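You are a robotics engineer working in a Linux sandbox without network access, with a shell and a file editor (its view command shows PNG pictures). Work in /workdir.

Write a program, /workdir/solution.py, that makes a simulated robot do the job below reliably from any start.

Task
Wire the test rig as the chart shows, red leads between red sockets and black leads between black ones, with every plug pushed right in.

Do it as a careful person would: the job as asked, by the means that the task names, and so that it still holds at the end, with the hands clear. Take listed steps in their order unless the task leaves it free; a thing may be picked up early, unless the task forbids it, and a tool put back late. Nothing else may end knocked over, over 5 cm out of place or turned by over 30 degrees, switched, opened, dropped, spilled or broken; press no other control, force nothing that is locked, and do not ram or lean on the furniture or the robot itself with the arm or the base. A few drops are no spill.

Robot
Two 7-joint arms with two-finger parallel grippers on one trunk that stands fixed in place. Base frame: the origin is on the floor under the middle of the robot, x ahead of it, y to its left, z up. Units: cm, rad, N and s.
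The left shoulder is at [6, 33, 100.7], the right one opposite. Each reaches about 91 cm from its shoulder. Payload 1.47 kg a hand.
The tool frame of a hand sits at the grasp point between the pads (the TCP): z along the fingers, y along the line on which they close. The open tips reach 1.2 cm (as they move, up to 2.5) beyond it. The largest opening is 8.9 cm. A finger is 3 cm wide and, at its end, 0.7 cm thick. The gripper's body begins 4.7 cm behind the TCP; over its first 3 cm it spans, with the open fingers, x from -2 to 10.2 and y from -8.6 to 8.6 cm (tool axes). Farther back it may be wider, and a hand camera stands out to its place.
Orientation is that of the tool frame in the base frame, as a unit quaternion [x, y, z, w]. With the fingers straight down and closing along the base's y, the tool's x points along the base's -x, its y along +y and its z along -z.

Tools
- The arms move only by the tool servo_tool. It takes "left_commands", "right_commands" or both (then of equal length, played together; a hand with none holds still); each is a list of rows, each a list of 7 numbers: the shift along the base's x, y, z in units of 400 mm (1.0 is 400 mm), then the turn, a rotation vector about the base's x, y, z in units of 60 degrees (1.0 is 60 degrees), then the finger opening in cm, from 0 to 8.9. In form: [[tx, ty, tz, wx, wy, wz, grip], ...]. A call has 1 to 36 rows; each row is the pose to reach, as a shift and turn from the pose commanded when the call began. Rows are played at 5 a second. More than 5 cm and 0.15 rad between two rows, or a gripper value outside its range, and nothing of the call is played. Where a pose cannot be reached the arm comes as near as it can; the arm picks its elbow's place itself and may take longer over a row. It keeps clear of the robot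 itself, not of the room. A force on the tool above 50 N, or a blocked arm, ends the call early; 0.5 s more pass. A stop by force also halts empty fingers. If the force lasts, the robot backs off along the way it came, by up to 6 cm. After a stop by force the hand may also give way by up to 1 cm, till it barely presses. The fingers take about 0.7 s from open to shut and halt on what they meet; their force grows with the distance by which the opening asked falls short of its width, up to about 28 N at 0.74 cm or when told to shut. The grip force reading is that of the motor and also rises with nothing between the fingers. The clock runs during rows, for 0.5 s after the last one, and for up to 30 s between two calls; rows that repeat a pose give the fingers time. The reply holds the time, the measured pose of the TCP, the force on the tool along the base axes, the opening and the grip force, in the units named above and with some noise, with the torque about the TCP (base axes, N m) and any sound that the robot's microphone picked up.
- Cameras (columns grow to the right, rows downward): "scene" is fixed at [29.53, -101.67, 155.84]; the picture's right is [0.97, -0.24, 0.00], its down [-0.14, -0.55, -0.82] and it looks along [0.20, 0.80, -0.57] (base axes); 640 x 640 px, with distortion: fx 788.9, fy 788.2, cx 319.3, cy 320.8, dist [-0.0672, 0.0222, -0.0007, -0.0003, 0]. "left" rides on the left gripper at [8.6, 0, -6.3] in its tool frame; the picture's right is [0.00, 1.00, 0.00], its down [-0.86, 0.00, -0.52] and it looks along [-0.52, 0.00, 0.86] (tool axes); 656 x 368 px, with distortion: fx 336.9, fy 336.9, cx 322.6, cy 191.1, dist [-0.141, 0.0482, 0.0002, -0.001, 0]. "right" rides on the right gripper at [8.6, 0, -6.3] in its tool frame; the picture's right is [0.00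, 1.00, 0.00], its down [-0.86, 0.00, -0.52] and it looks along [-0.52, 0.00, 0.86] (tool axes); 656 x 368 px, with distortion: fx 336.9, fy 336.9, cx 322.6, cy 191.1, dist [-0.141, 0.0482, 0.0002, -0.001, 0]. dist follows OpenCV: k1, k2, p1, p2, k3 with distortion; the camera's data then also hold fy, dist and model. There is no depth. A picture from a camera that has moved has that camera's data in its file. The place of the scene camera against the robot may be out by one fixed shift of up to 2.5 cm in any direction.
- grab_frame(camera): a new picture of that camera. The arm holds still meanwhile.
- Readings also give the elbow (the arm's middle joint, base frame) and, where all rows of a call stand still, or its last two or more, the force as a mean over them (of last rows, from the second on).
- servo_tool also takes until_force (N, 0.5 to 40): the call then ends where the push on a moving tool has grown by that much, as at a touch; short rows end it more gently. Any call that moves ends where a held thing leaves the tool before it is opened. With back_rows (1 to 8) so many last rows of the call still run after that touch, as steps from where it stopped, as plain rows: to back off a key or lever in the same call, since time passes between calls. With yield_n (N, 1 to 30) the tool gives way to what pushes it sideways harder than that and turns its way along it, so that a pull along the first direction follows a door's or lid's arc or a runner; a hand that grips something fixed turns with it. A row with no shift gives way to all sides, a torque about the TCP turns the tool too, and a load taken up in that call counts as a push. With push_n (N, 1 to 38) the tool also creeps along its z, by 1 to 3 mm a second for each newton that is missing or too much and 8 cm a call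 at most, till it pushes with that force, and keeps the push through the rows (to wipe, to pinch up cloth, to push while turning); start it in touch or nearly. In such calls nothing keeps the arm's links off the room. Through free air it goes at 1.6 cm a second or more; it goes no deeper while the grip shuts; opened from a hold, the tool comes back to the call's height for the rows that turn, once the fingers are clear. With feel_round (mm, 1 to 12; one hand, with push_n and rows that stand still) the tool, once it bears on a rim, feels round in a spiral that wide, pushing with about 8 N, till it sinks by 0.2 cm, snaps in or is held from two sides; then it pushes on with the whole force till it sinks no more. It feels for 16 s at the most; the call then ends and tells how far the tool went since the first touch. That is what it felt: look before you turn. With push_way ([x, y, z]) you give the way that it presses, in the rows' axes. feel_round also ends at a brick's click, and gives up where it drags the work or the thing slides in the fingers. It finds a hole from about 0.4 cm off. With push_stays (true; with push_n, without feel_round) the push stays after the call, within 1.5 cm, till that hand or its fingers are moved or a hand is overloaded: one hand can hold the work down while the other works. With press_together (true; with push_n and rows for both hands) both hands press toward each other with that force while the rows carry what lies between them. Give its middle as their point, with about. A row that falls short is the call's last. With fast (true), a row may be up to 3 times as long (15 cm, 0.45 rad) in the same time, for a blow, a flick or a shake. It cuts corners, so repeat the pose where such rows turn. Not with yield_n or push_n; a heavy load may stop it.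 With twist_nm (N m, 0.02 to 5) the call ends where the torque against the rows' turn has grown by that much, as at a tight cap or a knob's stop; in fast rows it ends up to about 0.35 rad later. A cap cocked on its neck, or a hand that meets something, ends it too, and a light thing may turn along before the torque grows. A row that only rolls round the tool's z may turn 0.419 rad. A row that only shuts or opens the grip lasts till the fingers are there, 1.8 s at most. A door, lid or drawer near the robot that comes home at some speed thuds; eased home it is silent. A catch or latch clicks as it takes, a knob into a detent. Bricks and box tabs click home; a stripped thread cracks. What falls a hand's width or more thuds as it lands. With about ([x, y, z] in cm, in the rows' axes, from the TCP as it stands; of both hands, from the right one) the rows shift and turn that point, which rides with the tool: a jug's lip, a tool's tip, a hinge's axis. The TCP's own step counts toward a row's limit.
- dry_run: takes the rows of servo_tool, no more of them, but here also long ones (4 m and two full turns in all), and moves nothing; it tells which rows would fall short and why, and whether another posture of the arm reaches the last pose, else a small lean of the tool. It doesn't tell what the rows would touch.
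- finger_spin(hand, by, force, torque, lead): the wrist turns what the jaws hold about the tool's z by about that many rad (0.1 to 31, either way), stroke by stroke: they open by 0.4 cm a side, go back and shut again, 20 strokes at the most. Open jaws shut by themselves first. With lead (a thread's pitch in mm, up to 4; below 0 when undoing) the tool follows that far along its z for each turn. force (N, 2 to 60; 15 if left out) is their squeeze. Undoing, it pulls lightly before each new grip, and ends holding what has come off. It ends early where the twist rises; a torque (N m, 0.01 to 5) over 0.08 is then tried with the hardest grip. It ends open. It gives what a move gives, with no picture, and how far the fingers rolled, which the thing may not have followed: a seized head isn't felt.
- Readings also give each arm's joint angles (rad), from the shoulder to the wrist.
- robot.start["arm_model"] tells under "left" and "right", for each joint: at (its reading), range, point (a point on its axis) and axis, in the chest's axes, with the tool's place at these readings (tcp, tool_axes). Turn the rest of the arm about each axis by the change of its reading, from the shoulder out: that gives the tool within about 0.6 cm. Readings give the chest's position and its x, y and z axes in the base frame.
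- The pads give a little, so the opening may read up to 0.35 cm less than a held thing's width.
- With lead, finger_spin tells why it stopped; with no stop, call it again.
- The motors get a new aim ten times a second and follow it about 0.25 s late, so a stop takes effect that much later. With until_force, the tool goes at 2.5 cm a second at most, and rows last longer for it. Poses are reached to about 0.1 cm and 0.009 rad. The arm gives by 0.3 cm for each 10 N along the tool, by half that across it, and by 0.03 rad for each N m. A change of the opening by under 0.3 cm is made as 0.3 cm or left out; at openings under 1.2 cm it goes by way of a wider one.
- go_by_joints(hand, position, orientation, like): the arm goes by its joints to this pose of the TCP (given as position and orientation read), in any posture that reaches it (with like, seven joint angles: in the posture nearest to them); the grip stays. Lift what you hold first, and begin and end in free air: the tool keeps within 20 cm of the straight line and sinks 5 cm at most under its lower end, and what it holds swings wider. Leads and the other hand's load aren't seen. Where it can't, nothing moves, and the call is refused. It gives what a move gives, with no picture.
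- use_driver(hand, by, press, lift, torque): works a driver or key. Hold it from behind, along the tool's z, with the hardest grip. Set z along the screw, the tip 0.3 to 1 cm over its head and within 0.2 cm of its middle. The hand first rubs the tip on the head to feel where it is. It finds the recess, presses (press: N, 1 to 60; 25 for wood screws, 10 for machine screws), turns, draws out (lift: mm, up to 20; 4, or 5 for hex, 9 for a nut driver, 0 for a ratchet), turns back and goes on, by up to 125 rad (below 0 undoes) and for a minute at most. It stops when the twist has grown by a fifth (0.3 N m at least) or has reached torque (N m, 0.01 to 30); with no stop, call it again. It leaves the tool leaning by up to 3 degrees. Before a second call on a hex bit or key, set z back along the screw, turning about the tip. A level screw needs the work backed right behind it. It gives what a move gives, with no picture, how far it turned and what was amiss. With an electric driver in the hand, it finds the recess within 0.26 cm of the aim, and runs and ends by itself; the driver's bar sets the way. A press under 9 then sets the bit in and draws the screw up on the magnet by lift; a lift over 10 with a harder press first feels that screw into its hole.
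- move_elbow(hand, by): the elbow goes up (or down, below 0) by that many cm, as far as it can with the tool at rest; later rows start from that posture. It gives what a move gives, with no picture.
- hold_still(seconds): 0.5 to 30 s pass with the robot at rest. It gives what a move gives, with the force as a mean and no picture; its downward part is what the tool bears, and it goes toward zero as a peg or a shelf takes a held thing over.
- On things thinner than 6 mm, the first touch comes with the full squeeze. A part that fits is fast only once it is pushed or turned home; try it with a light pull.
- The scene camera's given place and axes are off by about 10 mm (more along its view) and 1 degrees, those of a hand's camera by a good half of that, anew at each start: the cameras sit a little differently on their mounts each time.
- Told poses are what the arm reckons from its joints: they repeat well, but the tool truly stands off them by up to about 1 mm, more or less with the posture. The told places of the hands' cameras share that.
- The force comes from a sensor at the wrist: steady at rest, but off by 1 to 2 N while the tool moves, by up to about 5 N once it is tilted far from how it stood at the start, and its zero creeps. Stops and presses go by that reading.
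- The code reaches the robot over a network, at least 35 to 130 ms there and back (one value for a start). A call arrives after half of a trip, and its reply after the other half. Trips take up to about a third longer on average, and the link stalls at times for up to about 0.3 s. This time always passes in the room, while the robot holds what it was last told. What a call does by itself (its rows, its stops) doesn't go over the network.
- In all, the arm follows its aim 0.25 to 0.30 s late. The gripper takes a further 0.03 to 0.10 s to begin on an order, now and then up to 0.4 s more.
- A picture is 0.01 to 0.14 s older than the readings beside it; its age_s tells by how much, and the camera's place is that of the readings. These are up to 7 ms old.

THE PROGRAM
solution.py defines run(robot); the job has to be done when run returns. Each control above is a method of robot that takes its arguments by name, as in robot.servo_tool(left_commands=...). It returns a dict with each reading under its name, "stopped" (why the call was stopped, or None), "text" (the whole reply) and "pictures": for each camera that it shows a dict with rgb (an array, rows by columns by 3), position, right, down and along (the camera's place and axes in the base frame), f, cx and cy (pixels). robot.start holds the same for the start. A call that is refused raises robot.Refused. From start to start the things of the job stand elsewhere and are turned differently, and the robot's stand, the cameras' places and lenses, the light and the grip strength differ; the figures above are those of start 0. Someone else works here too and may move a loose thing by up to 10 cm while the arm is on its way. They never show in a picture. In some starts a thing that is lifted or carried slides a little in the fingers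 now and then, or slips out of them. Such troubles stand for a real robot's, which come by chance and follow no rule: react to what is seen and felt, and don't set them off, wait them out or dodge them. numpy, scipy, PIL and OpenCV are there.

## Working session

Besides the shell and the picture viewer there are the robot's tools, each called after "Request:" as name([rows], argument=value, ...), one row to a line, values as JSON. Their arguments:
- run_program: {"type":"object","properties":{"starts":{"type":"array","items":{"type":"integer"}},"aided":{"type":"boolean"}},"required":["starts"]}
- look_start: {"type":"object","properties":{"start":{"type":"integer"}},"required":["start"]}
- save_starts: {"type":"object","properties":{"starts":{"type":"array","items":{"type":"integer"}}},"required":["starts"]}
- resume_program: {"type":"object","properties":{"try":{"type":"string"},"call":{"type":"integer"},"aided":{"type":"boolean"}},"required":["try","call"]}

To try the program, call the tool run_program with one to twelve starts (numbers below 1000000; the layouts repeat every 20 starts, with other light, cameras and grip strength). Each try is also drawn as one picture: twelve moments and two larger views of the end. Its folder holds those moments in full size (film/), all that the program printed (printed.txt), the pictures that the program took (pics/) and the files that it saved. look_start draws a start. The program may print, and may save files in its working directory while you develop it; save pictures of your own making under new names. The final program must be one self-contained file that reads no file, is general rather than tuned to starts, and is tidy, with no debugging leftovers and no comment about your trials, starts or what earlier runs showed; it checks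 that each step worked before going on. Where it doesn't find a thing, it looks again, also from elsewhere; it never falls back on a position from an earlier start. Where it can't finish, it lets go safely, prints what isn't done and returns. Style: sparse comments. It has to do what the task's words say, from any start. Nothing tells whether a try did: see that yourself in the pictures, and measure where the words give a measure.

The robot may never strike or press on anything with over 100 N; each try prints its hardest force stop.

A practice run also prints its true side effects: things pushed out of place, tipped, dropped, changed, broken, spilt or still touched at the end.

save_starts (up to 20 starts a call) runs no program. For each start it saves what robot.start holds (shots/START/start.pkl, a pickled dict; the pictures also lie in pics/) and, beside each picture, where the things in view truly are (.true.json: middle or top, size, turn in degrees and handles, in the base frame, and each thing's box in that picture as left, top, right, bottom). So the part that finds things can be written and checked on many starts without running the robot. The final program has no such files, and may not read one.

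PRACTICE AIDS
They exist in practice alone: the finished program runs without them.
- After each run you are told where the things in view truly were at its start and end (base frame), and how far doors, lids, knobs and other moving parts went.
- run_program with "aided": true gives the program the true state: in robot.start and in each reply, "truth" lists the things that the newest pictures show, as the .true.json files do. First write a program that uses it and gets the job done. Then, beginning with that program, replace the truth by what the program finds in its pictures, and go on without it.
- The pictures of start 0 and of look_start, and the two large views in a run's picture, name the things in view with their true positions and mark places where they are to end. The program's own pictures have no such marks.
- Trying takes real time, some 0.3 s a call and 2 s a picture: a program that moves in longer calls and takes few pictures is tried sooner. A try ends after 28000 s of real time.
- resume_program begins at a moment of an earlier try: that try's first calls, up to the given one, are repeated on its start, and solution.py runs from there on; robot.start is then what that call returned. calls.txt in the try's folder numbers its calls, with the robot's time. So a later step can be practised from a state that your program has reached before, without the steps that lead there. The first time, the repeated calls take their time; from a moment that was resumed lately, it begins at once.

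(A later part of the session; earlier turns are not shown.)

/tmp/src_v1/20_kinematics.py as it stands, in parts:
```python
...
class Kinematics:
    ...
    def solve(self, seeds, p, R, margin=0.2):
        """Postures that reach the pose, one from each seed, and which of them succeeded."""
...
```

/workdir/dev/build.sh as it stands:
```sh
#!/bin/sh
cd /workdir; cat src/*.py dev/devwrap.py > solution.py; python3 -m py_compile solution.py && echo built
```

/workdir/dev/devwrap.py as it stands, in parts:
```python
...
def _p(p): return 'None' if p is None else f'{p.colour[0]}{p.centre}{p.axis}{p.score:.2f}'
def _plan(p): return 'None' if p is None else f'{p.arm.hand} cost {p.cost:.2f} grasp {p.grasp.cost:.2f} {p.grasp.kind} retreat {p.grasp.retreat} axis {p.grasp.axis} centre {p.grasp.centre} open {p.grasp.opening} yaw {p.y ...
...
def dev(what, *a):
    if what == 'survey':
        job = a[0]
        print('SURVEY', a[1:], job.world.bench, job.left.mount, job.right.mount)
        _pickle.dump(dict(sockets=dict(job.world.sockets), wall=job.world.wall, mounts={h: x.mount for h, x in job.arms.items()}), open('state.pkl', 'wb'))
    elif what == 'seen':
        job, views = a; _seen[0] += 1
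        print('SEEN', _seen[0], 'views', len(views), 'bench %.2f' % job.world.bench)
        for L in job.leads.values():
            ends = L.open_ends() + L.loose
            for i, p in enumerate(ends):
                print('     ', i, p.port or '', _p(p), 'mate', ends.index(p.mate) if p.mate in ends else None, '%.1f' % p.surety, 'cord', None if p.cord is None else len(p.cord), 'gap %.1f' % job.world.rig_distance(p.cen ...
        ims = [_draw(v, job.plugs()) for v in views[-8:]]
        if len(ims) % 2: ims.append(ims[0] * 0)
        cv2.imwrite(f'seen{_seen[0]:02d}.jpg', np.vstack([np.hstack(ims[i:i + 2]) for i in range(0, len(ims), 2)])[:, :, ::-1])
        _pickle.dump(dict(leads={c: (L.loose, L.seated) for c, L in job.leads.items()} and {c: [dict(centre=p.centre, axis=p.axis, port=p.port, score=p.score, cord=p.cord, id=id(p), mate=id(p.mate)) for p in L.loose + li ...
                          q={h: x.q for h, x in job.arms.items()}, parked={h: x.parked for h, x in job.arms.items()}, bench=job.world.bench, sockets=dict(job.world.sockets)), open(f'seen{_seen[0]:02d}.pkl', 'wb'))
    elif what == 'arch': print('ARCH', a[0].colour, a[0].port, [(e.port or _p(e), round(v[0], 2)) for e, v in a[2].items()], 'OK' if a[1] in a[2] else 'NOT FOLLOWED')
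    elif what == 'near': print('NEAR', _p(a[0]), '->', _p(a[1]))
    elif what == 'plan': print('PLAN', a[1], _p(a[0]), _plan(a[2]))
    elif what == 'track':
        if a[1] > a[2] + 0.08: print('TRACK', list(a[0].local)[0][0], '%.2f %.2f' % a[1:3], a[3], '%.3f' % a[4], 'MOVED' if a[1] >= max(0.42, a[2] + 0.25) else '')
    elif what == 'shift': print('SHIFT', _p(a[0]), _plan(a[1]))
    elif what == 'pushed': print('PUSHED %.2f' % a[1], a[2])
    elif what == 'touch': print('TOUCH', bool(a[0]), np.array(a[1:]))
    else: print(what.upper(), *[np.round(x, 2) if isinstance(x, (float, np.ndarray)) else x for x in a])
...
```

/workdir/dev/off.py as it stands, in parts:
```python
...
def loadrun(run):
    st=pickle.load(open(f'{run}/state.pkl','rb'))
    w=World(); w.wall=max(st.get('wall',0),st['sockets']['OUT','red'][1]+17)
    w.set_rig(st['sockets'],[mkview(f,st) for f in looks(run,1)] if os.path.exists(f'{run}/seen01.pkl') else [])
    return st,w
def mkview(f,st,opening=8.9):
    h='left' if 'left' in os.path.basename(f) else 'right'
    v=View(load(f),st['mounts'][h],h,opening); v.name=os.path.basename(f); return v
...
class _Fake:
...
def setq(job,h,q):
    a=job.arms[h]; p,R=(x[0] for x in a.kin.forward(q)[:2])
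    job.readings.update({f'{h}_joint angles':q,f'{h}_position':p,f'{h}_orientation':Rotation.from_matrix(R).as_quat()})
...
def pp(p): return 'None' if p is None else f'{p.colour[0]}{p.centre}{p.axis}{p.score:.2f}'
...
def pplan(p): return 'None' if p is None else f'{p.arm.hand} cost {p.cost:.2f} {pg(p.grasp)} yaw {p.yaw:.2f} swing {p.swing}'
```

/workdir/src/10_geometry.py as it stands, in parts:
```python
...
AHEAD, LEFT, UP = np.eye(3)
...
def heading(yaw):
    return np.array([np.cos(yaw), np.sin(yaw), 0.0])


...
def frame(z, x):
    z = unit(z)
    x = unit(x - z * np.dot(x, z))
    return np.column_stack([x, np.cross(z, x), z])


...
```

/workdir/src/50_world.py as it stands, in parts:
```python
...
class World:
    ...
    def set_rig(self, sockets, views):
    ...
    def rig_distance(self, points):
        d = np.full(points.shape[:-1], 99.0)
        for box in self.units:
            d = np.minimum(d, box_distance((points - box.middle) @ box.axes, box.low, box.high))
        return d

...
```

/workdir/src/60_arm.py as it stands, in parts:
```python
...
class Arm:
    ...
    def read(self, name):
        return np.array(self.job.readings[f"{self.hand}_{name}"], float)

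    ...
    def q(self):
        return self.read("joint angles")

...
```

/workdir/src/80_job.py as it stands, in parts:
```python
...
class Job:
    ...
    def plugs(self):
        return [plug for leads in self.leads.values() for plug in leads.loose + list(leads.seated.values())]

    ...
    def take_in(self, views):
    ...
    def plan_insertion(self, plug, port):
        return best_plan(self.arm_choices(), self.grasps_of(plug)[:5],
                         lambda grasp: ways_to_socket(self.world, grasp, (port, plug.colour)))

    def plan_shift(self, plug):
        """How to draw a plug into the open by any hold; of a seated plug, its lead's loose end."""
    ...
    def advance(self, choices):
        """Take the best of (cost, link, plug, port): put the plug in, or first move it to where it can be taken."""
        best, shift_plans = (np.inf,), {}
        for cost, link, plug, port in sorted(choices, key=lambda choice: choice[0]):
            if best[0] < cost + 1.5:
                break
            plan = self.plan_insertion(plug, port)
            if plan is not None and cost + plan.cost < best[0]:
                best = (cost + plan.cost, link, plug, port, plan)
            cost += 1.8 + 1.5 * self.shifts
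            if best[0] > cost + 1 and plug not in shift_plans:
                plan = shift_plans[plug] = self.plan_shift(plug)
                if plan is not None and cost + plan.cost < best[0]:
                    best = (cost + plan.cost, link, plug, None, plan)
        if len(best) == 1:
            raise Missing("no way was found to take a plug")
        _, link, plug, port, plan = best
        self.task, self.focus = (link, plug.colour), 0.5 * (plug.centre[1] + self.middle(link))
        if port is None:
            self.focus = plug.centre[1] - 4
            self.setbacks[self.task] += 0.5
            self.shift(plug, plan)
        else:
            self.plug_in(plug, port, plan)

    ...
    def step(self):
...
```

```bash
cd /workdir
cat > /tmp/t2.py <<'E'
exec(open('/workdir/dev/off.py').read())
def one(S):
    out=[]
    global dev
    dev=lambda w,*a: out.append(f'   crossing {a[0]} {a[1]}') if w=='crossing' else None
    run=glob.glob(f'runs/00[67]_start{S}')[0]
    if not os.path.exists(run+'/state.pkl'): return ''
    job=Job(_Fake(S)); st,w=loadrun(run)
    fs=sorted(f for f in glob.glob(run+'/pics/*.png') if 'scene' not in f)
    views=[mkview(f,st,8.9 if '000_' in f else 2.36) for f in fs]
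    job.world.set_rig(st['sockets'],views); job.world.wall=w.wall
    for a in job.arms.values():
        p=a.kin.shoulder+([22,-1,15] if a.hand=='left' else [24,-14,15])
        Q,ok=a.kin.solve(a.q[None],p,frame(-UP,heading(0.3))); setq(job,a.hand,Q[0]); a.parked=Q[0]
    t=time.time(); job.take_in(views); t1=time.time()
    job.plug_in=lambda plug,port,plan: out.append(f'  PLUG {port} {pp(plug)} {pplan(plan)}')
    job.shift=lambda plug,plan: out.append(f'  SHIFT {pp(plug)} {pplan(plan)}')
    try: job.step()
    except Trouble as e: out.append(str(e))
    return f'== {S} see {t1-t:.0f}s plan {time.time()-t1:.0f}s loose {[len(L.loose) for L in job.leads.values()]} gaps '+' '.join('%.1f'%job.world.rig_distance(p.centre) for p in job.plugs() if job.world.rig_distance(p.centre)<5)+'\n'+'\n'.join(out)+'\n'
from multiprocessing import Pool
cv2.setNumThreads(1)
for s in Pool(2).imap(one,[int(a) for a in sys.argv[1:]] or range(20)): print(s,end='',flush=True)
E
python3 /tmp/t2.py
```

```text
== 0 see 31s plan 7s loose [6, 5] gaps 2.0 4.6
   crossing [54.86  5.64 74.5 ] [0.17 0.36 0.21 0.2  0.16 0.16 0.2  0.24]
   crossing [49.37 -3.01 74.35] [0.1  0.31 0.18 0.21 0.22 0.13 0.15 0.12 0.08 0.08]
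   crossing [53.48 -4.14 74.93] [0.95 0.9  0.97 0.98 0.94 0.97 0.96 0.95 0.94 0.95]
   crossing [58.71  0.98 74.31] [0.17 0.4  0.24 0.21 0.2  0.19 0.25 0.25]
  PLUG TWEETER r[ 49.36 -19.84  74.81][0.07 1.   0.02]0.91 right cost 2.44 barrel 0.00 retreat [-0.   -0.02  1.  ] axis [-0.98  0.    0.18] centre [-0.52 -0.    2.31] open 3.0 trail 0 yaw -0.76 swing 0
== 1 see 29s plan 7s loose [6, 6] gaps 3.7
   crossing [42.12 34.84 74.61] [0.25 0.33 0.28 0.22 0.29 0.28 0.17]
  PLUG TWEETER r[ 38.78 -12.31  74.64][0.02 1.   0.03]0.90 left cost 1.83 barrel 0.00 retreat [-0.   -0.03  1.  ] axis [-0.98  0.    0.18] centre [-0.52  0.    2.31] open 3.0 trail 0 yaw -0.09 swing 0
== 2 see 25s plan 8s loose [6, 6] gaps 4.1
  PLUG TWEETER r[ 47.77 -20.69  74.8 ][0.26 0.96 0.02]0.87 right cost 2.14 barrel 0.00 retreat [-0.01 -0.02  1.  ] axis [-0.98  0.    0.18] centre [-0.52 -0.    2.31] open 3.0 trail 0 yaw -0.63 swing 0
== 3 see 29s plan 14s loose [6, 6] gaps 4.4
   crossing [48.59 29.25 74.59] [0.92 0.93 0.92 0.91 0.83 0.95]
   crossing [45.94 37.59 74.79] [0.92 0.9  0.94 0.91 0.84 0.97]
  PLUG TWEETER b[ 51.16 -11.59  74.66][ 0.34  0.94 -0.  ]0.90 right cost 2.69 barrel 0.24 retreat [0. 0. 1.] axis [-0.98 -0.    0.18] centre [-0.52 -0.    2.31] open 2.4 trail 0 yaw -0.90 swing 0
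== 4 see 27s plan 10s loose [6, 6] gaps 4.6
  PLUG TWEETER r[ 46.84 -15.3   74.73][-0.01  1.   -0.01]0.88 right cost 2.16 barrel 0.00 retreat [-0.    0.01  1.  ] axis [-0.98  0.    0.18] centre [-0.56 -0.    2.08] open 3.0 trail 0 yaw -0.49 swing 0
== 5 see 28s plan 14s loose [6, 6] gaps 4.4 4.8
   crossing [ 35.6  -30.02  74.42] [0.26 0.24 0.21 0.26]
   crossing [ 37.29 -37.36  74.55] [0.91 0.9  0.94]
  PLUG TWEETER r[ 32.38 -18.91  74.78][-0.21  0.98  0.  ]0.93 left cost 2.95 barrel 0.44 retreat [-0. -0.  1.] axis [-0.98 -0.    0.18] centre [-0.52 -0.    2.31] open 1.9 trail 0 yaw 0.04 swing 0
== 6 see 28s plan 6s loose [6, 6] gaps 4.5 3.4
  PLUG TWEETER r[ 48.77 -20.56  74.73][-0.07  1.    0.02]0.82 right cost 2.41 barrel 0.00 retreat [ 0.   -0.02  1.  ] axis [-0.98 -0.    0.18] centre [-0.52 -0.    2.31] open 3.0 trail 0 yaw -0.82 swing 0
== 7 see 27s plan 19s loose [6, 6] gaps 2.5
  SHIFT r[ 30.1  -19.25  74.78][-0.01  1.   -0.02]0.91 left cost 1.70 barrel 0.44 retreat [-0.    0.02  1.  ] axis [-0.98 -0.    0.18] centre [-0.52  0.    2.31] open 1.9 trail 0 yaw 0.00 swing 0
== 8 see 26s plan 6s loose [6, 6] gaps 4.3
   crossing [ 43.17 -13.03  74.64] [0.37 0.38 0.34 0.27 0.26 0.3  0.22 0.15]
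   crossing [34.49 40.11 74.44] [0.19 0.2  0.21 0.19 0.18]
   crossing [30.5  33.06 74.56] [0.91 0.84 0.95 0.89 0.9  0.92]
  PLUG TWEETER r[ 35.55 -16.48  74.75][0.05 1.   0.01]0.96 left cost 1.82 barrel 0.00 retreat [-0.   -0.01  1.  ] axis [-0.98  0.    0.18] centre [-0.52  0.    2.31] open 3.0 trail 0 yaw -0.22 swing 0
== 9 see 27s plan 11s loose [6, 6] gaps 2.9 4.5 4.0
   crossing [ 33.78 -19.13  74.49] [0.29 0.34 0.29 0.31]
   crossing [33.49 14.33 74.69] [0.96 0.96 0.93 0.95 0.94 0.95 0.91]
   crossing [32.47  8.66 74.6 ] [0.41 0.29 0.26 0.24 0.19 0.11]
  PLUG TWEETER r[ 28.31 -23.13  74.85][ 0.37  0.93 -0.01]0.82 left cost 3.18 barrel 0.00 retreat [0.   0.01 1.  ] axis [-0.98  0.    0.18] centre [-0.52 -0.    2.31] open 3.0 trail 0 yaw -0.24 swing 0
== 10 see 26s plan 13s loose [6, 6] gaps 3.9 3.9
   crossing [ 29.85 -37.53  74.79] [0.91 0.93 0.88 0.96]
   crossing [ 28.36 -31.34  74.74] [0.96 0.94 0.92 0.93]
  SHIFT r[ 27.93 -21.77  74.84][ 0.02  1.   -0.01]0.90 right cost 1.19 barrel 0.44 retreat [-0.    0.01  1.  ] axis [-0.98  0.    0.18] centre [-0.52  0.    2.31] open 1.9 trail 0 yaw 0.00 swing 0
== 11 see 21s plan 5s loose [6, 6] gaps 4.4
   crossing [ 42.12 -21.89  74.78] [0.93 0.97 0.88 0.96 0.97]
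  PLUG TWEETER r[ 45.28 -17.01  74.94][-0.23  0.97  0.07]0.95 right cost 2.59 barrel 0.24 retreat [ 0.01 -0.07  1.  ] axis [-0.98 -0.    0.18] centre [-0.52  0.    2.31] open 2.4 trail 0 yaw -0.93 swing 0
== 13 see 24s plan 9s loose [6, 6] gaps 4.8 4.8
   crossing [ 27.32 -39.83  74.7 ] [0.91 0.95 0.92 0.94]
   crossing [ 27.61 -33.46  74.41] [0.2  0.26 0.27 0.22]
  SHIFT r[ 27.88 -23.62  74.84][ 0.04  1.   -0.06]0.82 right cost 0.81 barrel 0.00 retreat [0.   0.06 1.  ] axis [-0.98  0.    0.18] centre [-0.56 -0.    2.08] open 3.0 trail 0 yaw 0.00 swing 0
== 14 see 24s plan 7s loose [6, 6] gaps 3.0
   crossing [55.86  3.02 74.6 ] [0.91 0.96 0.95 0.96 0.94 0.9  0.92 0.95]
   crossing [44.83 26.62 74.39] [0.3  0.2  0.26 0.31 0.24]
   crossing [45.21 33.06 74.16] [0.26 0.19 0.22 0.22 0.18]
  PLUG TWEETER r[ 44.62 -13.63  74.82][-0.03  1.    0.03]0.86 left cost 1.81 barrel 0.00 retreat [-0.   -0.03  1.  ] axis [-0.98 -0.    0.18] centre [-0.52  0.    2.31] open 3.0 trail 0 yaw 0.06 swing 0
== 15 see 27s plan 9s loose [6, 6] gaps 3.9 4.0
  SHIFT r[ 37.22 -23.32  74.72][0.12 0.99 0.02]0.87 right cost 0.51 barrel 0.00 retreat [-0.   -0.02  1.  ] axis [-0.98  0.    0.18] centre [-0.52 -0.    2.31] open 3.0 trail 0 yaw 0.00 swing 0
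== 16 see 25s plan 9s loose [6, 6] gaps 4.7 4.3
   crossing [53.12 -0.93 74.67] [0.25 0.14 0.14 0.15 0.19 0.14 0.16]
   crossing [48.55  5.26 74.27] [0.21 0.12 0.14 0.15 0.12 0.13 0.11]
  PLUG TWEETER r[ 43.7  -21.05  74.77][ 0.52  0.86 -0.04]0.90 right cost 2.89 barrel 0.00 retreat [0.02 0.04 1.  ] axis [-0.98 -0.    0.18] centre [-0.52  0.    2.31] open 3.0 trail 0 yaw -0.50 swing 0
== 17 see 23s plan 14s loose [6, 6] gaps 4.8 2.9
   crossing [ 40.89 -18.62  74.47] [0.15 0.16 0.16 0.23 0.22]
  SHIFT b[ 45.65 -15.27  74.72][0.15 0.99 0.  ]0.89 left cost 1.23 ends 0.70 retreat [-0. -0.  1.] axis [0. 1. 0.] centre [ 0.   -0.    2.82] open 4.2 trail 0 yaw 0.00 swing 0
== 18 see 22s plan 8s loose [6, 6] gaps 4.2
   crossing [ 42.25 -26.03  74.88] [0.18 0.25 0.77 0.96 0.91 0.17 0.84]
   crossing [ 41.22 -24.03  74.46] [0.1  0.12 0.12 0.12 0.13 0.17 0.17]
  PLUG TWEETER r[ 37.31 -13.45  74.84][-0.3   0.95  0.05]0.87 left cost 2.47 barrel 0.66 retreat [ 0.01 -0.05  1.  ] axis [-0.98  0.    0.18] centre [-0.5   0.    2.43] open 3.0 trail 0 yaw 0.01 swing 0
== 19 see 23s plan 11s loose [6, 6] gaps 5.0
  SHIFT b[ 38.93 -15.45  74.65][-0.13  0.99  0.  ]0.88 left cost 1.27 ends 0.70 retreat [-0. -0.  1.] axis [0. 1. 0.] centre [0.   0.   2.82] open 4.2 trail 0 yaw 0.00 swing 0
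```

```bash
cd /workdir
python3 - <<'E'
p='/workdir/src/80_job.py'; s=open(p).read()
a=s.index("        best, shift_plans = (np.inf,), {}"); b=s.index("        if len(best) == 1:")
s=s[:a]+'''        best, shift_plans = (np.inf,), {}
        for cost, link, plug, port in sorted(choices, key=lambda choice: choice[0]):
            if best[0] < cost + 1.5:
                break
            plan = self.plan_insertion(plug, port)
            dev("option", cost, plug, port, plan)
            if plan is not None and cost + plan.cost < best[0]:
                best = (cost + plan.cost, link, plug, port, plan)
            cost += 1.3 + 1.5 * self.shifts + (3.0 if plan is None else plan.cost - plan.grasp.cost)
            if cost < best[0] and plug not in shift_plans:
                plan = shift_plans[plug] = self.plan_shift(plug)
                if plan is not None and cost + plan.grasp.cost < best[0]:
                    best = (cost + plan.grasp.cost, link, plug, None, plan)
'''+s[b:]
open(p,'w').write(s)
p='/workdir/dev/devwrap.py'; s=open(p).read()
s=s.replace("    elif what == 'shift'","    elif what == 'option': print('   option %.2f' % a[0], a[2], _p(a[1]), _plan(a[3])[:60], '' if a[3] is None else 'yaw %.2f' % a[3].yaw)\n    elif what == 'shift'")
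open(p,'w').write(s)
E
sed -i 's/dev=lambda w,\*a: .*/dev=lambda w,*a: out.append(f"   option {a[0]:.2f} {a[2]} {pp(a[1])} {pplan(a[3])}") if w=="option" else None/' /tmp/t2.py
sed -i "s/return f'== {S} see/return f'== {S} row {job.world.row:.0f} TW {job.world.sockets[\"TWEETER\",\"red\"]} see/" /tmp/t2.py
python3 /tmp/t2.py 7 10 13 15 17 19 | sed 's/retreat.*open/open/'
```

```text
== 7 row 44 TW [ 45.13 -27.89  81.76] see 28s plan 15s loose [6, 6] gaps 2.5
   option 1.03 TWEETER r[ 30.1  -19.25  74.78][-0.01  1.   -0.02]0.91 left cost 3.50 barrel 0.44 open 2.4 trail 0 yaw -0.18 swing 0
   option 1.33 TWEETER b[ 37.51 -20.36  74.56][-0.06  1.    0.02]0.89 left cost 6.38 barrel 2.71 open 1.9 trail 0 yaw -0.43 swing 0
   option 1.53 TWEETER r[ 25.98 -20.24  74.74][-0.15  0.99 -0.02]0.91 left cost 3.08 barrel 0.00 open 3.0 trail 0 yaw -0.18 swing 0
   option 2.23 HIGH r[ 30.1  -19.25  74.78][-0.01  1.   -0.02]0.91 left cost 3.08 barrel 0.44 open 2.4 trail 0 yaw 0.51 swing 0
   option 2.53 HIGH b[ 37.51 -20.36  74.56][-0.06  1.    0.02]0.89 left cost 5.84 barrel 2.71 open 1.9 trail 0 yaw 0.51 swing 0
   option 2.73 HIGH r[ 25.98 -20.24  74.74][-0.15  0.99 -0.02]0.91 left cost 2.76 barrel 0.00 open 3.0 trail 0 yaw 0.51 swing 0
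  PLUG TWEETER r[ 30.1  -19.25  74.78][-0.01  1.   -0.02]0.91 left cost 3.50 barrel 0.44 open 2.4 trail 0 yaw -0.18 swing 0
== 10 row 46 TW [ 48.39 -28.26  81.88] see 26s plan 14s loose [6, 6] gaps 3.9 3.9
   option 1.20 TWEETER r[ 27.93 -21.77  74.84][ 0.02  1.   -0.01]0.90 left cost 3.58 barrel 0.44 open 1.9 trail 0 yaw -0.06 swing 0
   option 1.70 TWEETER r[ 24.69 -21.73  74.87][-0.06  1.    0.01]0.92 left cost 3.76 barrel 0.64 open 1.9 trail 0 yaw -0.06 swing 0
   option 2.40 HIGH r[ 27.93 -21.77  74.84][ 0.02  1.   -0.01]0.90 left cost 3.46 barrel 0.44 open 1.9 trail 0 yaw 0.50 swing 0
   option 2.90 HIGH r[ 24.69 -21.73  74.87][-0.06  1.    0.01]0.92 left cost 3.64 barrel 0.64 open 1.9 trail 0 yaw 0.50 swing 0
  PLUG TWEETER r[ 27.93 -21.77  74.84][ 0.02  1.   -0.01]0.90 left cost 3.58 barrel 0.44 open 1.9 trail 0 yaw -0.06 swing 0
== 13 row 47 TW [ 44.89 -28.03  81.86] see 24s plan 13s loose [6, 6] gaps 4.8 4.8
   option 1.04 TWEETER b[ 36.79 -20.19  74.64][ 0.33  0.94 -0.01]0.86 left cost 6.88 barrel 2.64 open 1.9 trail 0 yaw -0.26 swing 0
   option 1.09 TWEETER r[ 27.88 -23.62  74.84][ 0.04  1.   -0.06]0.82 left cost 3.26 barrel 0.00 open 3.0 trail 0 yaw -0.26 swing 0
   option 1.59 TWEETER r[ 23.95 -23.09  74.91][0.13 0.99 0.1 ]0.84 left cost 3.26 barrel 0.00 open 3.0 trail 0 yaw -0.26 swing 0
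   option 2.24 HIGH b[ 36.79 -20.19  74.64][ 0.33  0.94 -0.01]0.86 right cost 6.36 barrel 3.18 open 1.9 trail 0 yaw -0.29 swing 0
   option 2.29 HIGH r[ 27.88 -23.62  74.84][ 0.04  1.   -0.06]0.82 right cost 3.15 barrel 0.20 open 3.0 trail 0 yaw -0.04 swing 0
   option 2.79 HIGH r[ 23.95 -23.09  74.91][0.13 0.99 0.1 ]0.84 left cost 3.90 barrel 0.00 open 3.0 trail 0 yaw 0.46 swing 0
  PLUG TWEETER r[ 27.88 -23.62  74.84][ 0.04  1.   -0.06]0.82 left cost 3.26 barrel 0.00 open 3.0 trail 0 yaw -0.26 swing 0
== 15 row 58 TW [ 53.9  -28.52  81.85] see 28s plan 10s loose [6, 6] gaps 3.9 4.0
   option 1.56 TWEETER r[ 33.01 -22.97  74.65][0.12 0.99 0.03]0.87 left cost 3.93 barrel 0.66 open 3.0 trail 0 yaw 0.02 swing 0
   option 1.72 TWEETER r[ 37.22 -23.32  74.72][0.12 0.99 0.02]0.87 right cost 3.68 barrel 0.00 open 3.0 trail 0 yaw -0.78 swing 0
   option 2.62 TWEETER b[ 46.32 -19.95  74.6 ][0.08 1.   0.02]0.84 None
   option 2.76 HIGH r[ 33.01 -22.97  74.65][0.12 0.99 0.03]0.87 right cost 3.42 barrel 0.66 open 3.0 trail 0 yaw -0.24 swing 0
   option 2.92 HIGH r[ 37.22 -23.32  74.72][0.12 0.99 0.02]0.87 right cost 2.18 barrel 0.00 open 3.0 trail 0 yaw -0.24 swing 0
  PLUG HIGH r[ 37.22 -23.32  74.72][0.12 0.99 0.02]0.87 right cost 2.18 barrel 0.00 open 3.0 trail 0 yaw -0.24 swing 0
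== 17 row 56 TW [ 56.28 -28.7   82.03] see 24s plan 16s loose [6, 6] gaps 4.8 2.9
   option 0.95 TWEETER r[ 39.95 -22.08  74.85][-0.06  1.    0.03]0.88 right cost 7.54 barrel 4.16 open 3.0 trail 0 yaw 0.94 swing 1.5
   option 1.09 TWEETER b[ 45.65 -15.27  74.72][0.15 0.99 0.  ]0.89 right cost 4.85 barrel 1.71 open 1.9 trail 0 yaw 0.94 swing 1.5
   option 2.11 TWEETER r[ 35.72 -22.2   74.87][-0.04  1.    0.02]0.90 right cost 3.41 barrel 0.00 open 3.0 trail 0 yaw 0.64 swing 0
   option 2.15 HIGH r[ 39.95 -22.08  74.85][-0.06  1.    0.03]0.88 right cost 6.16 barrel 4.16 open 3.0 trail 0 yaw -0.25 swing 0
   option 2.29 HIGH b[ 45.65 -15.27  74.72][0.15 0.99 0.  ]0.89 right cost 4.03 barrel 1.71 open 1.9 trail 0 yaw -0.50 swing 0
   option 3.31 HIGH r[ 35.72 -22.2   74.87][-0.04  1.    0.02]0.90 right cost 2.20 barrel 0.00 open 3.0 trail 0 yaw -0.00 swing 0
  PLUG HIGH r[ 35.72 -22.2   74.87][-0.04  1.    0.02]0.90 right cost 2.20 barrel 0.00 open 3.0 trail 0 yaw -0.00 swing 0
== 19 row 47 TW [ 48.93 -27.91  81.96] see 25s plan 17s loose [6, 6] gaps 5.0
   option 1.16 TWEETER b[ 38.93 -15.45  74.65][-0.13  0.99  0.  ]0.88 left cost 5.30 barrel 1.60 open 1.9 trail 0 yaw -0.22 swing 0
   option 1.86 TWEETER r[ 28.48 -22.67  74.67][-0.22  0.98 -0.01]0.90 left cost 3.87 barrel 0.66 open 3.0 trail 0 yaw -0.22 swing 0
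   option 2.36 TWEETER r[ 24.39 -23.7   74.71][-0.21  0.98  0.01]0.93 left cost 3.87 barrel 0.66 open 3.0 trail 0 yaw -0.22 swing 0
   option 2.36 HIGH b[ 38.93 -15.45  74.65][-0.13  0.99  0.  ]0.88 left cost 4.27 barrel 1.60 open 1.9 trail 0 yaw 0.32 swing 0
   option 3.06 HIGH r[ 28.48 -22.67  74.67][-0.22  0.98 -0.01]0.90 left cost 3.80 barrel 0.66 open 3.0 trail 0 yaw 0.57 swing 0
   option 3.56 HIGH r[ 24.39 -23.7   74.71][-0.21  0.98  0.01]0.93 left cost 4.06 barrel 0.66 open 3.0 trail 0 yaw 0.57 swing 0
   option 3.76 WOOFER r[36.42  8.67 74.67][ 0.2   0.98 -0.01]0.91 left cost 2.52 barrel 0.66 open 3.0 trail 0 yaw 0.03 swing 1.5
   option 4.20 TWEETER b[ 34.83 -16.05  74.63][-0.14  0.99 -0.  ]0.82 left cost 4.35 barrel 0.66 open 3.0 trail 0 yaw -0.22 swing 0
  PLUG TWEETER r[ 28.48 -22.67  74.67][-0.22  0.98 -0.01]0.90 left cost 3.87 barrel 0.66 open 3.0 trail 0 yaw -0.22 swing 0
```

```bash
cd /workdir; sh dev/build.sh
```

```text
built
```

Request:
run_program(starts=[0,2,5,7], aided=true)

```text
start 0: the program ran to its end; ended at 1610 s after 736 calls; force stops 0; side effects: none; picture: runs/013_start0/film.png
truly, at the start (base frame, cm): red test lead middle [47.8, 17.0, 74.3]; red banana plug middle [46.3, 27.7, 74.6], turned -156.0 degrees; red banana plug middle [50.0, 29.6, 74.6], turned 24.0 degrees; black test lead middle [63.4, 18.3, 74.3]; black banana plug middle [56.2, 28.8, 74.6], turned -157.0 degrees; black banana plug middle [60.0, 30.4, 74.6], turned 30.0 degrees; red test lead middle [55.7, 2.3, 74.4]; red banana plug middle [61.0, 14.7, 74.6], turned -32.0 degrees; red banana plug middle [65.8, 9.2, 74.9], turned -29.0 degrees; black test lead middle [54.8, -0.9, 74.5]; black banana plug middle [39.8, -3.1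, 74.6], turned -81.0 degrees; black banana plug middle [49.9, 12.4, 74.6], turned 38.0 degrees; red test lead middle [46.6, -31.9, 74.3]; red banana plug middle [45.2, -19.3, 74.6], turned 139.0 degrees; red banana plug middle [49.4, -19.6, 74.6], turned 175.0 degrees; black test lead middle [56.2, -31.5, 74.3]
truly, at the end (base frame, cm): red test lead middle [66.1, 21.9, 81.0]; red banana plug middle [68.5, 31.1, 81.3], turned 17.0 degrees; red banana plug middle [70.4, 17.2, 80.8], turned 10.0 degrees; black test lead middle [73.4, 13.6, 80.2]; black banana plug middle [75.0, 16.9, 80.4], turned 129.0 degrees; black banana plug middle [77.9, 18.7, 81.1], turned -129.0 degrees; red test lead middle [68.1, -5.2, 81.6]; red banana plug middle [70.9, 8.2, 80.8], turned 61.0 degrees; red banana plug middle [65.6, -15.7, 82.8], turned -61.0 degrees; black test lead middle [68.4, -7.6, 82.7]; black banana plug middle [65.8, -19.1, 82.8], turned 115.0 degrees; black banana plug middle [71.1, 4.8, 80.8], turned -101.0 degrees; red test lead middle [68.6, -16.2, 84.9]; red banana plug middle [71.4, -0.8, 80.8], turned 59.0 degrees; red banana plug middle [66.1, -29.2, 82.8], turned -45.0 degrees; black test lead middle [68.2, -18.4, 90.2]
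snaps 10 troubles 13 Not done: the black lead from OUT to IN.

start 2: the program ran to its end; ended at 986 s after 456 calls; force stops 0; side effects: none; picture: runs/013_start2/film.png
truly, at the start (base frame, cm): red test lead middle [44.7, 21.1, 74.3]; red banana plug middle [44.9, 33.7, 74.6], turned 133.0 degrees; red banana plug middle [49.0, 32.9, 74.6], turned 168.0 degrees; black test lead middle [53.4, 24.3, 74.3]; black banana plug middle [54.0, 37.0, 74.6], turned 166.0 degrees; black banana plug middle [58.1, 36.1, 74.6], turned 167.0 degrees; red test lead middle [57.2, 0.3, 74.3]; red banana plug middle [54.4, 12.6, 74.6], turned 145.0 degrees; red banana plug middle [58.6, 12.9, 74.6], turned -178.0 degrees; black test lead middle [47.5, -8.9, 74.3]; black banana plug middle [45.3, 3.6, 74.6], turned 35.0 degrees; black banana plug middle [49.5, 3.5, 74.6], turned -179.0 degrees; red test lead middle [42.2, -31.3, 74.3]; red banana plug middle [43.3, -18.4, 74.6], turned -14.0 degrees; red banana plug middle [47.9, -20.3, 74.6], turned -16.0 degrees; black test lead middle [57.6, -29.0, 74.3]
truly, at the end (base frame, cm): red test lead middle [65.8, 20.6, 81.4]; red banana plug middle [67.7, 30.7, 81.3], turned 111.0 degrees; red banana plug middle [66.3, 17.3, 80.8], turned 27.0 degrees; black test lead middle [65.1, 17.2, 82.3]; black banana plug middle [67.6, 27.4, 81.3], turned 90.0 degrees; black banana plug middle [66.1, 13.9, 80.8], turned 27.0 degrees; red test lead middle [64.1, -5.9, 84.0]; red banana plug middle [65.8, 8.3, 80.8], turned 52.0 degrees; red banana plug middle [67.0, -15.7, 82.8], turned -49.0 degrees; black test lead middle [64.2, -9.3, 83.0]; black banana plug middle [65.5, 4.9, 80.8], turned 63.0 degrees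; black banana plug middle [66.6, -19.0, 82.8], turned -50.0 degrees; red test lead middle [64.1, -16.1, 83.8]; red banana plug middle [65.2, -0.7, 80.8], turned 49.0 degrees; red banana plug middle [65.2, -29.1, 82.8], turned -23.0 degrees; black test lead middle [63.7, -20.1, 83.1]
snaps 12 troubles 1

start 5: the program ran to its end; ended at 1530 s after 700 calls; force stops 0; side effects: none; picture: runs/013_start5/film.png
truly, at the start (base frame, cm): red test lead middle [38.9, 21.0, 74.3]; red banana plug middle [31.4, 31.2, 74.6], turned 170.0 degrees; red banana plug middle [35.1, 33.1, 74.6], turned -154.0 degrees; black test lead middle [42.2, 35.0, 74.3]; black banana plug middle [37.2, 46.6, 74.6], turned -168.0 degrees; black banana plug middle [41.3, 47.6, 74.6], turned -167.0 degrees; red test lead middle [32.7, -4.7, 74.3]; red banana plug middle [37.9, 6.8, 74.6], turned 109.0 degrees; red banana plug middle [41.4, 4.4, 74.6], turned 145.0 degrees; black test lead middle [27.7, 5.9, 74.3]; black banana plug middle [28.2, 18.5, 74.6], turned -11.0 degrees; black banana plug middle [32.3, 17.7, 74.6], turned 167.0 degrees; red test lead middle [33.5, -31.0, 74.3]; red banana plug middle [28.9, -19.1, 74.6], turned 14.0 degrees; red banana plug middle [32.3, -18.7, 74.6], turned 12.0 degrees; black test lead middle [37.8, -28.9, 74.4]
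truly, at the end (base frame, cm): red test lead middle [49.7, 25.9, 81.8]; red banana plug middle [49.8, 22.4, 80.8], turned 34.0 degrees; red banana plug middle [50.6, 34.8, 81.3], turned -63.0 degrees; black test lead middle [48.4, 26.1, 80.6]; black banana plug middle [51.0, 31.4, 81.3], turned -77.0 degrees; black banana plug middle [49.9, 18.9, 80.8], turned 48.0 degrees; red test lead middle [50.0, -0.4, 83.9]; red banana plug middle [50.1, 13.4, 80.8], turned 114.0 degrees; red banana plug middle [49.0, -10.1, 82.8], turned 29.0 degrees; black test lead middle [47.3, -3.9, 82.6]; black banana plug middle [50.2, 10.0, 80.8], turned 30.0 degrees; black banana plug middle [49.2, -13.5, 82.8], turned -3.0 degrees; red test lead middle [48.4, -10.7, 85.2]; red banana plug middle [49.6, -23.5, 82.8], turned 8.0 degrees; red banana plug middle [50.4, 4.4, 80.8], turned -129.0 degrees; black test lead middle [49.2, -14.2, 87.7]
snaps 12 troubles 7

start 7: the program ran to its end; ended at 2702 s after 1073 calls; force stops 0; side effects: none; picture: runs/013_start7/film.png
truly, at the start (base frame, cm): red test lead middle [31.5, 26.2, 74.3]; red banana plug middle [25.5, 37.3, 74.6], turned 152.0 degrees; red banana plug middle [29.4, 38.7, 74.6], turned -162.0 degrees; black test lead middle [37.9, 25.2, 74.3]; black banana plug middle [34.0, 37.0, 74.6], turned 52.0 degrees; black banana plug middle [38.0, 38.0, 74.6], turned -168.0 degrees; red test lead middle [35.6, -0.3, 74.3]; red banana plug middle [34.2, 12.2, 74.6], turned 122.0 degrees; red banana plug middle [38.4, 12.0, 74.6], turned 175.0 degrees; black test lead middle [22.6, -9.8, 74.3]; black banana plug middle [24.8, 2.7, 74.6], turned -20.0 degrees; black banana plug middle [28.7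, 1.3, 74.6], turned -19.0 degrees; red test lead middle [29.8, -31.7, 74.3]; red banana plug middle [25.9, -19.9, 74.6], turned 79.0 degrees; red banana plug middle [30.0, -18.9, 74.6], turned 151.0 degrees; black test lead middle [36.4, -32.6, 74.3]
truly, at the end (base frame, cm): red test lead middle [35.4, 3.1, 75.4]; red banana plug middle [27.9, -6.5, 74.7], turned -17.0 degrees; red banana plug middle [31.9, 17.0, 74.6], turned -148.0 degrees; black test lead middle [36.0, 22.0, 74.5]; black banana plug middle [30.4, 32.4, 74.7], turned 30.0 degrees; black banana plug middle [31.6, 34.0, 74.6], turned 17.0 degrees; black banana plug middle [44.5, -31.2, 82.8], turned -25.0 degrees; port tube middle [27.5, -58.0, 76.4], turned 90.0 degrees; dome tweeter middle [37.5, -49.5, 75.2], turned 90.0 degrees; small woofer middle [37.5, -57.5, 75.9], turned -90.0 degrees; port tube middle [27.5, -65.5, 76.4], turned 90.0 degrees; small woofer middle [37.5, -66.5, 75.9], turned -90.0 degrees
snaps 8 troubles 24 Not done: the red lead from OUT to IN. Not done: the black lead from OUT to IN.
```

```bash
cd /workdir
cat > dev/ev.sh <<'E'
#!/bin/sh
# main events of a run: dev/ev.sh 013_start0
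awk '/^  #[0-9]/{n=$1; if ($0 ~ /stopped|refused/ && $0 !~ /push_n/ && $0 !~ /until_force.: [34]}/) print substr($0,1,150); next} /^(PLAN|SHIFT)/{print n, substr($0,1,175); next} /^(OUT-|LOW-|HIGH-|The |Not done|SURVEY|LAY|TRACK.*MOVED|  # refused)/{print n, substr($0,1,170); next} /^SEEN/{printf "[%s seen %s] ", n, $2} /^PUSHED/{if ($3!="True") print n, $0}' runs/$1/log.txt
E
chmod +x dev/ev.sh; dev/ev.sh 013_start0
```

```text
#21 SURVEY (49.19686140279243,) 74.13446760929811 [-0.21 -0.31 -0.14 -0.    0.   -0.  ] [ 0.06 -0.1  -0.07 -0.01  0.    0.  ]
[#21 seen 1] #21 PLAN TWEETER r[ 49.37 -19.87  74.79][ 0.06  1.   -0.02]0.93 right cost 2.43 grasp 0.00 barrel retreat [0.   0.02 1.  ] axis [-0.98 -0.    0.18] centre [-0.52 -0.    2.31] open
[#53 seen 2] #53 PLAN HIGH r[ 48.14 -21.73  74.74][-0.72  0.7  -0.02]0.96 right cost 0.95 grasp 0.00 barrel retreat [-0.02  0.01  1.  ] axis [-0.98 -0.    0.18] centre [-0.52 -0.    2.31] open
[#86 seen 3] #86 SHIFT b[ 57.72 -19.18  74.72][-0.05  1.    0.03]0.93 right cost 0.79 grasp 0.70 ends retreat [ 0.   -0.03  1.  ] axis [ 0.  1. -0.] centre [-0.    0.    2.82] open 4.2 yaw 0.0
#95 LAY [ 53.04 -10.24  74.78] 1.57
[#112 seen 4] #112 PLAN HIGH b[ 51.13 -14.21  74.68][0.1 1.  0. ]0.89 right cost 1.61 grasp 0.66 barrel retreat [-0. -0.  1.] axis [-0.98  0.    0.18] centre [-0.5  -0.    2.43] open 3.0 yaw -0.
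[#146 seen 5] #146 SHIFT b[54.16 -8.43 74.68][-0.74  0.68  0.02]0.91 right cost 0.78 grasp 0.70 ends retreat [ 0.01 -0.01  1.  ] axis [-0.  1.  0.] centre [-0.   -0.    2.82] open 4.2 yaw 0.00 s
#157 HIGH-TWEETER, black: the fingers closed to 0.0 cm, which is not the width of the ends
[#168 seen 6] #168 PLAN TWEETER b[53.69 -7.82 74.66][-0.75  0.66 -0.  ]0.91 right cost 5.72 grasp 2.16 barrel retreat [-0.  0.  1.] axis [-1.    0.    0.02] centre [-0.51 -0.    2.11] open 3.0 y
[#206 seen 7] #206 PLAN IN r[50.06 29.33 74.83][-0.38  0.92 -0.01]0.97 left cost 2.27 grasp 0.00 barrel retreat [-0.01  0.01  1.  ] axis [-0.98  0.    0.18] centre [-0.52  0.    2.31] open 3.0 y
[#242 seen 8] #242 PLAN OUT r[50.24 27.04 74.82][-0.95  0.32  0.  ]0.96 left cost 2.07 grasp 0.00 barrel retreat [ 0. -0.  1.] axis [-0.98  0.    0.18] centre [-0.52 -0.    2.31] open 3.0 yaw 0.
#269 OUT-IN, red: the plug does not stay still in the fingers
[#281 seen 9] #281 PLAN OUT r[65.55 21.8  76.45][-0.67  0.1  -0.73]0.81 left cost 3.05 grasp 1.23 barrel retreat [-0.7  -0.4   0.59] axis [-0.98 -0.    0.18] centre [-0.52 -0.    2.31] open 1.9 
[#311 seen 10] #311 PLAN WOOFER b[ 67.57 -46.02  78.01][-0.98 -0.12 -0.13]0.62 right cost 6.15 grasp 4.16 barrel retreat [-0.13 -0.02  0.99] axis [-0.98 -0.    0.18] centre [-0.5   0.    2.43] op
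#320 LOW-WOOFER, black: a plug is no longer where it was seen
[#331 seen 11] #331 PLAN WOOFER r[65.5   8.79 75.05][0.65 0.76 0.01]0.92 right cost 3.38 grasp 1.22 barrel retreat [-0.14  0.11  0.98] axis [-0.98  0.    0.18] centre [-0.52 -0.    2.31] open 1.9
#350 PUSHED 1.28 False
[#367 seen 12] #367 PLAN LOW r[60.28  6.72 74.84][-0.  1.  0.]0.97 right cost 0.63 grasp 0.00 barrel retreat [-0. -0.  1.] axis [-0.98  0.    0.18] centre [-0.52 -0.    2.31] open 3.0 yaw -0.20 s
[#400 seen 13] #400 PLAN LOW b[54.05  5.33 74.71][-0.02  1.    0.01]0.90 right cost 1.51 grasp 0.66 barrel retreat [-0.   -0.01  1.  ] axis [-1.   -0.    0.09] centre [-0.52  0.    2.25] open 3.0
[#433 seen 14] #433 PLAN WOOFER b[49.58 -1.76 74.68][-1.    0.07  0.  ]0.93 left cost 2.84 grasp 0.66 barrel retreat [ 0. -0.  1.] axis [-1.   -0.    0.09] centre [-0.52  0.    2.25] open 3.0 yaw
[#467 seen 15] #467 PLAN IN b[56.25 28.55 74.7 ][-0.39  0.92  0.03]0.81 left cost 2.49 grasp 0.66 barrel retreat [ 0.01 -0.03  1.  ] axis [-0.98  0.    0.18] centre [-0.5   0.    2.43] open 3.0 y
#498 PUSHED 0.87 False
#502 PUSHED 2.18 False
#506 PUSHED 2.59 False
#509 OUT-IN, black: a plug slipped out of the fingers
[#521 seen 16] #521 SHIFT b[60.2  30.23 74.7 ][-0.46  0.89  0.02]0.95 left cost 1.24 grasp 0.71 ends retreat [ 0.01 -0.02  1.  ] axis [0. 1. 0.] centre [-0.   -0.    2.82] open 4.2 yaw 0.00 swing
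#530 LAY [56.04 30.25 74.78] 2.09
[#548 seen 17] #548 PLAN IN b[56.28 30.11 74.72][-0.46  0.89  0.01]0.95 left cost 2.87 grasp 1.05 barrel retreat [ 0.   -0.01  1.  ] axis [-0.98 -0.    0.18] centre [-0.5   0.    2.43] open 3.0 y
  #559 servo left n5 {'until_force': 5.0} t1233.2 real1967 p[56.75, 28.99, 81.18] F[1.3, -2.3, -0.2] w1.22 q[ 0.46  0.43 -0.36  1.98 -0.    0.86 -0.96
#559 LAY [56.04 29.88 74.78] 2.09
#565 OUT-IN, black: a plug could not be carried to its socket (stopped in row 2 (left hand): the force on the tool changed by as much as was asked; the commanded pose now lies
[#577 seen 18] #577 PLAN IN b[56.39 29.92 74.69][-0.51  0.86  0.01]0.96 left cost 4.74 grasp 2.43 barrel retreat [ 0.01 -0.01  1.  ] axis [-0.98  0.    0.18] centre [-0.5   0.    2.43] open 3.0 y
#611 OUT-IN, black: the plug does not stay still in the fingers
[#623 seen 19] #623 SHIFT b[75.07 17.27 80.34][-0.73 -0.68  0.05]0.73 left cost 7.30 grasp 5.80 ends retreat [-0.05  0.12  0.99] axis [-0. -1. -0.] centre [ 0.   -0.    2.82] open 4.2 yaw 0.00 sw
#632 OUT-IN, black: the fingers met something on their way to a plug
[#643 seen 20] #643 SHIFT b[74.9  17.3  80.61][-0.79 -0.61  0.04]0.69 left cost 2.31 grasp 0.81 ends retreat [-0.04  0.12  0.99] axis [0. 1. 0.] centre [-0.    0.    2.82] open 4.2 yaw 0.00 swing
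#654 OUT-IN, black: the fingers closed to 0.0 cm, which is not the width of the ends
[#666 seen 21] #666 OUT-IN, black: no way was found to take a plug
[#674 seen 22] #674 OUT-IN, black: no way was found to take a plug
[#682 seen 23] #682 SHIFT b[75.26 17.21 80.33][-0.78 -0.62  0.05]0.77 left cost 8.07 grasp 6.17 ends retreat [-0.03  0.13  0.99] axis [0. 1. 0.] centre [ 0.   -0.    2.82] open 4.2 yaw 0.00 swing
#688 OUT-IN, black: a plug is no longer where it was seen
[#701 seen 24] #701 OUT-IN, black: no way was found to take a plug
[#709 seen 25] #709 OUT-IN, black: no way was found to take a plug
[#717 seen 26] [#726 seen 27] [#735 seen 28] #736 Not done: the black lead from OUT to IN.
```

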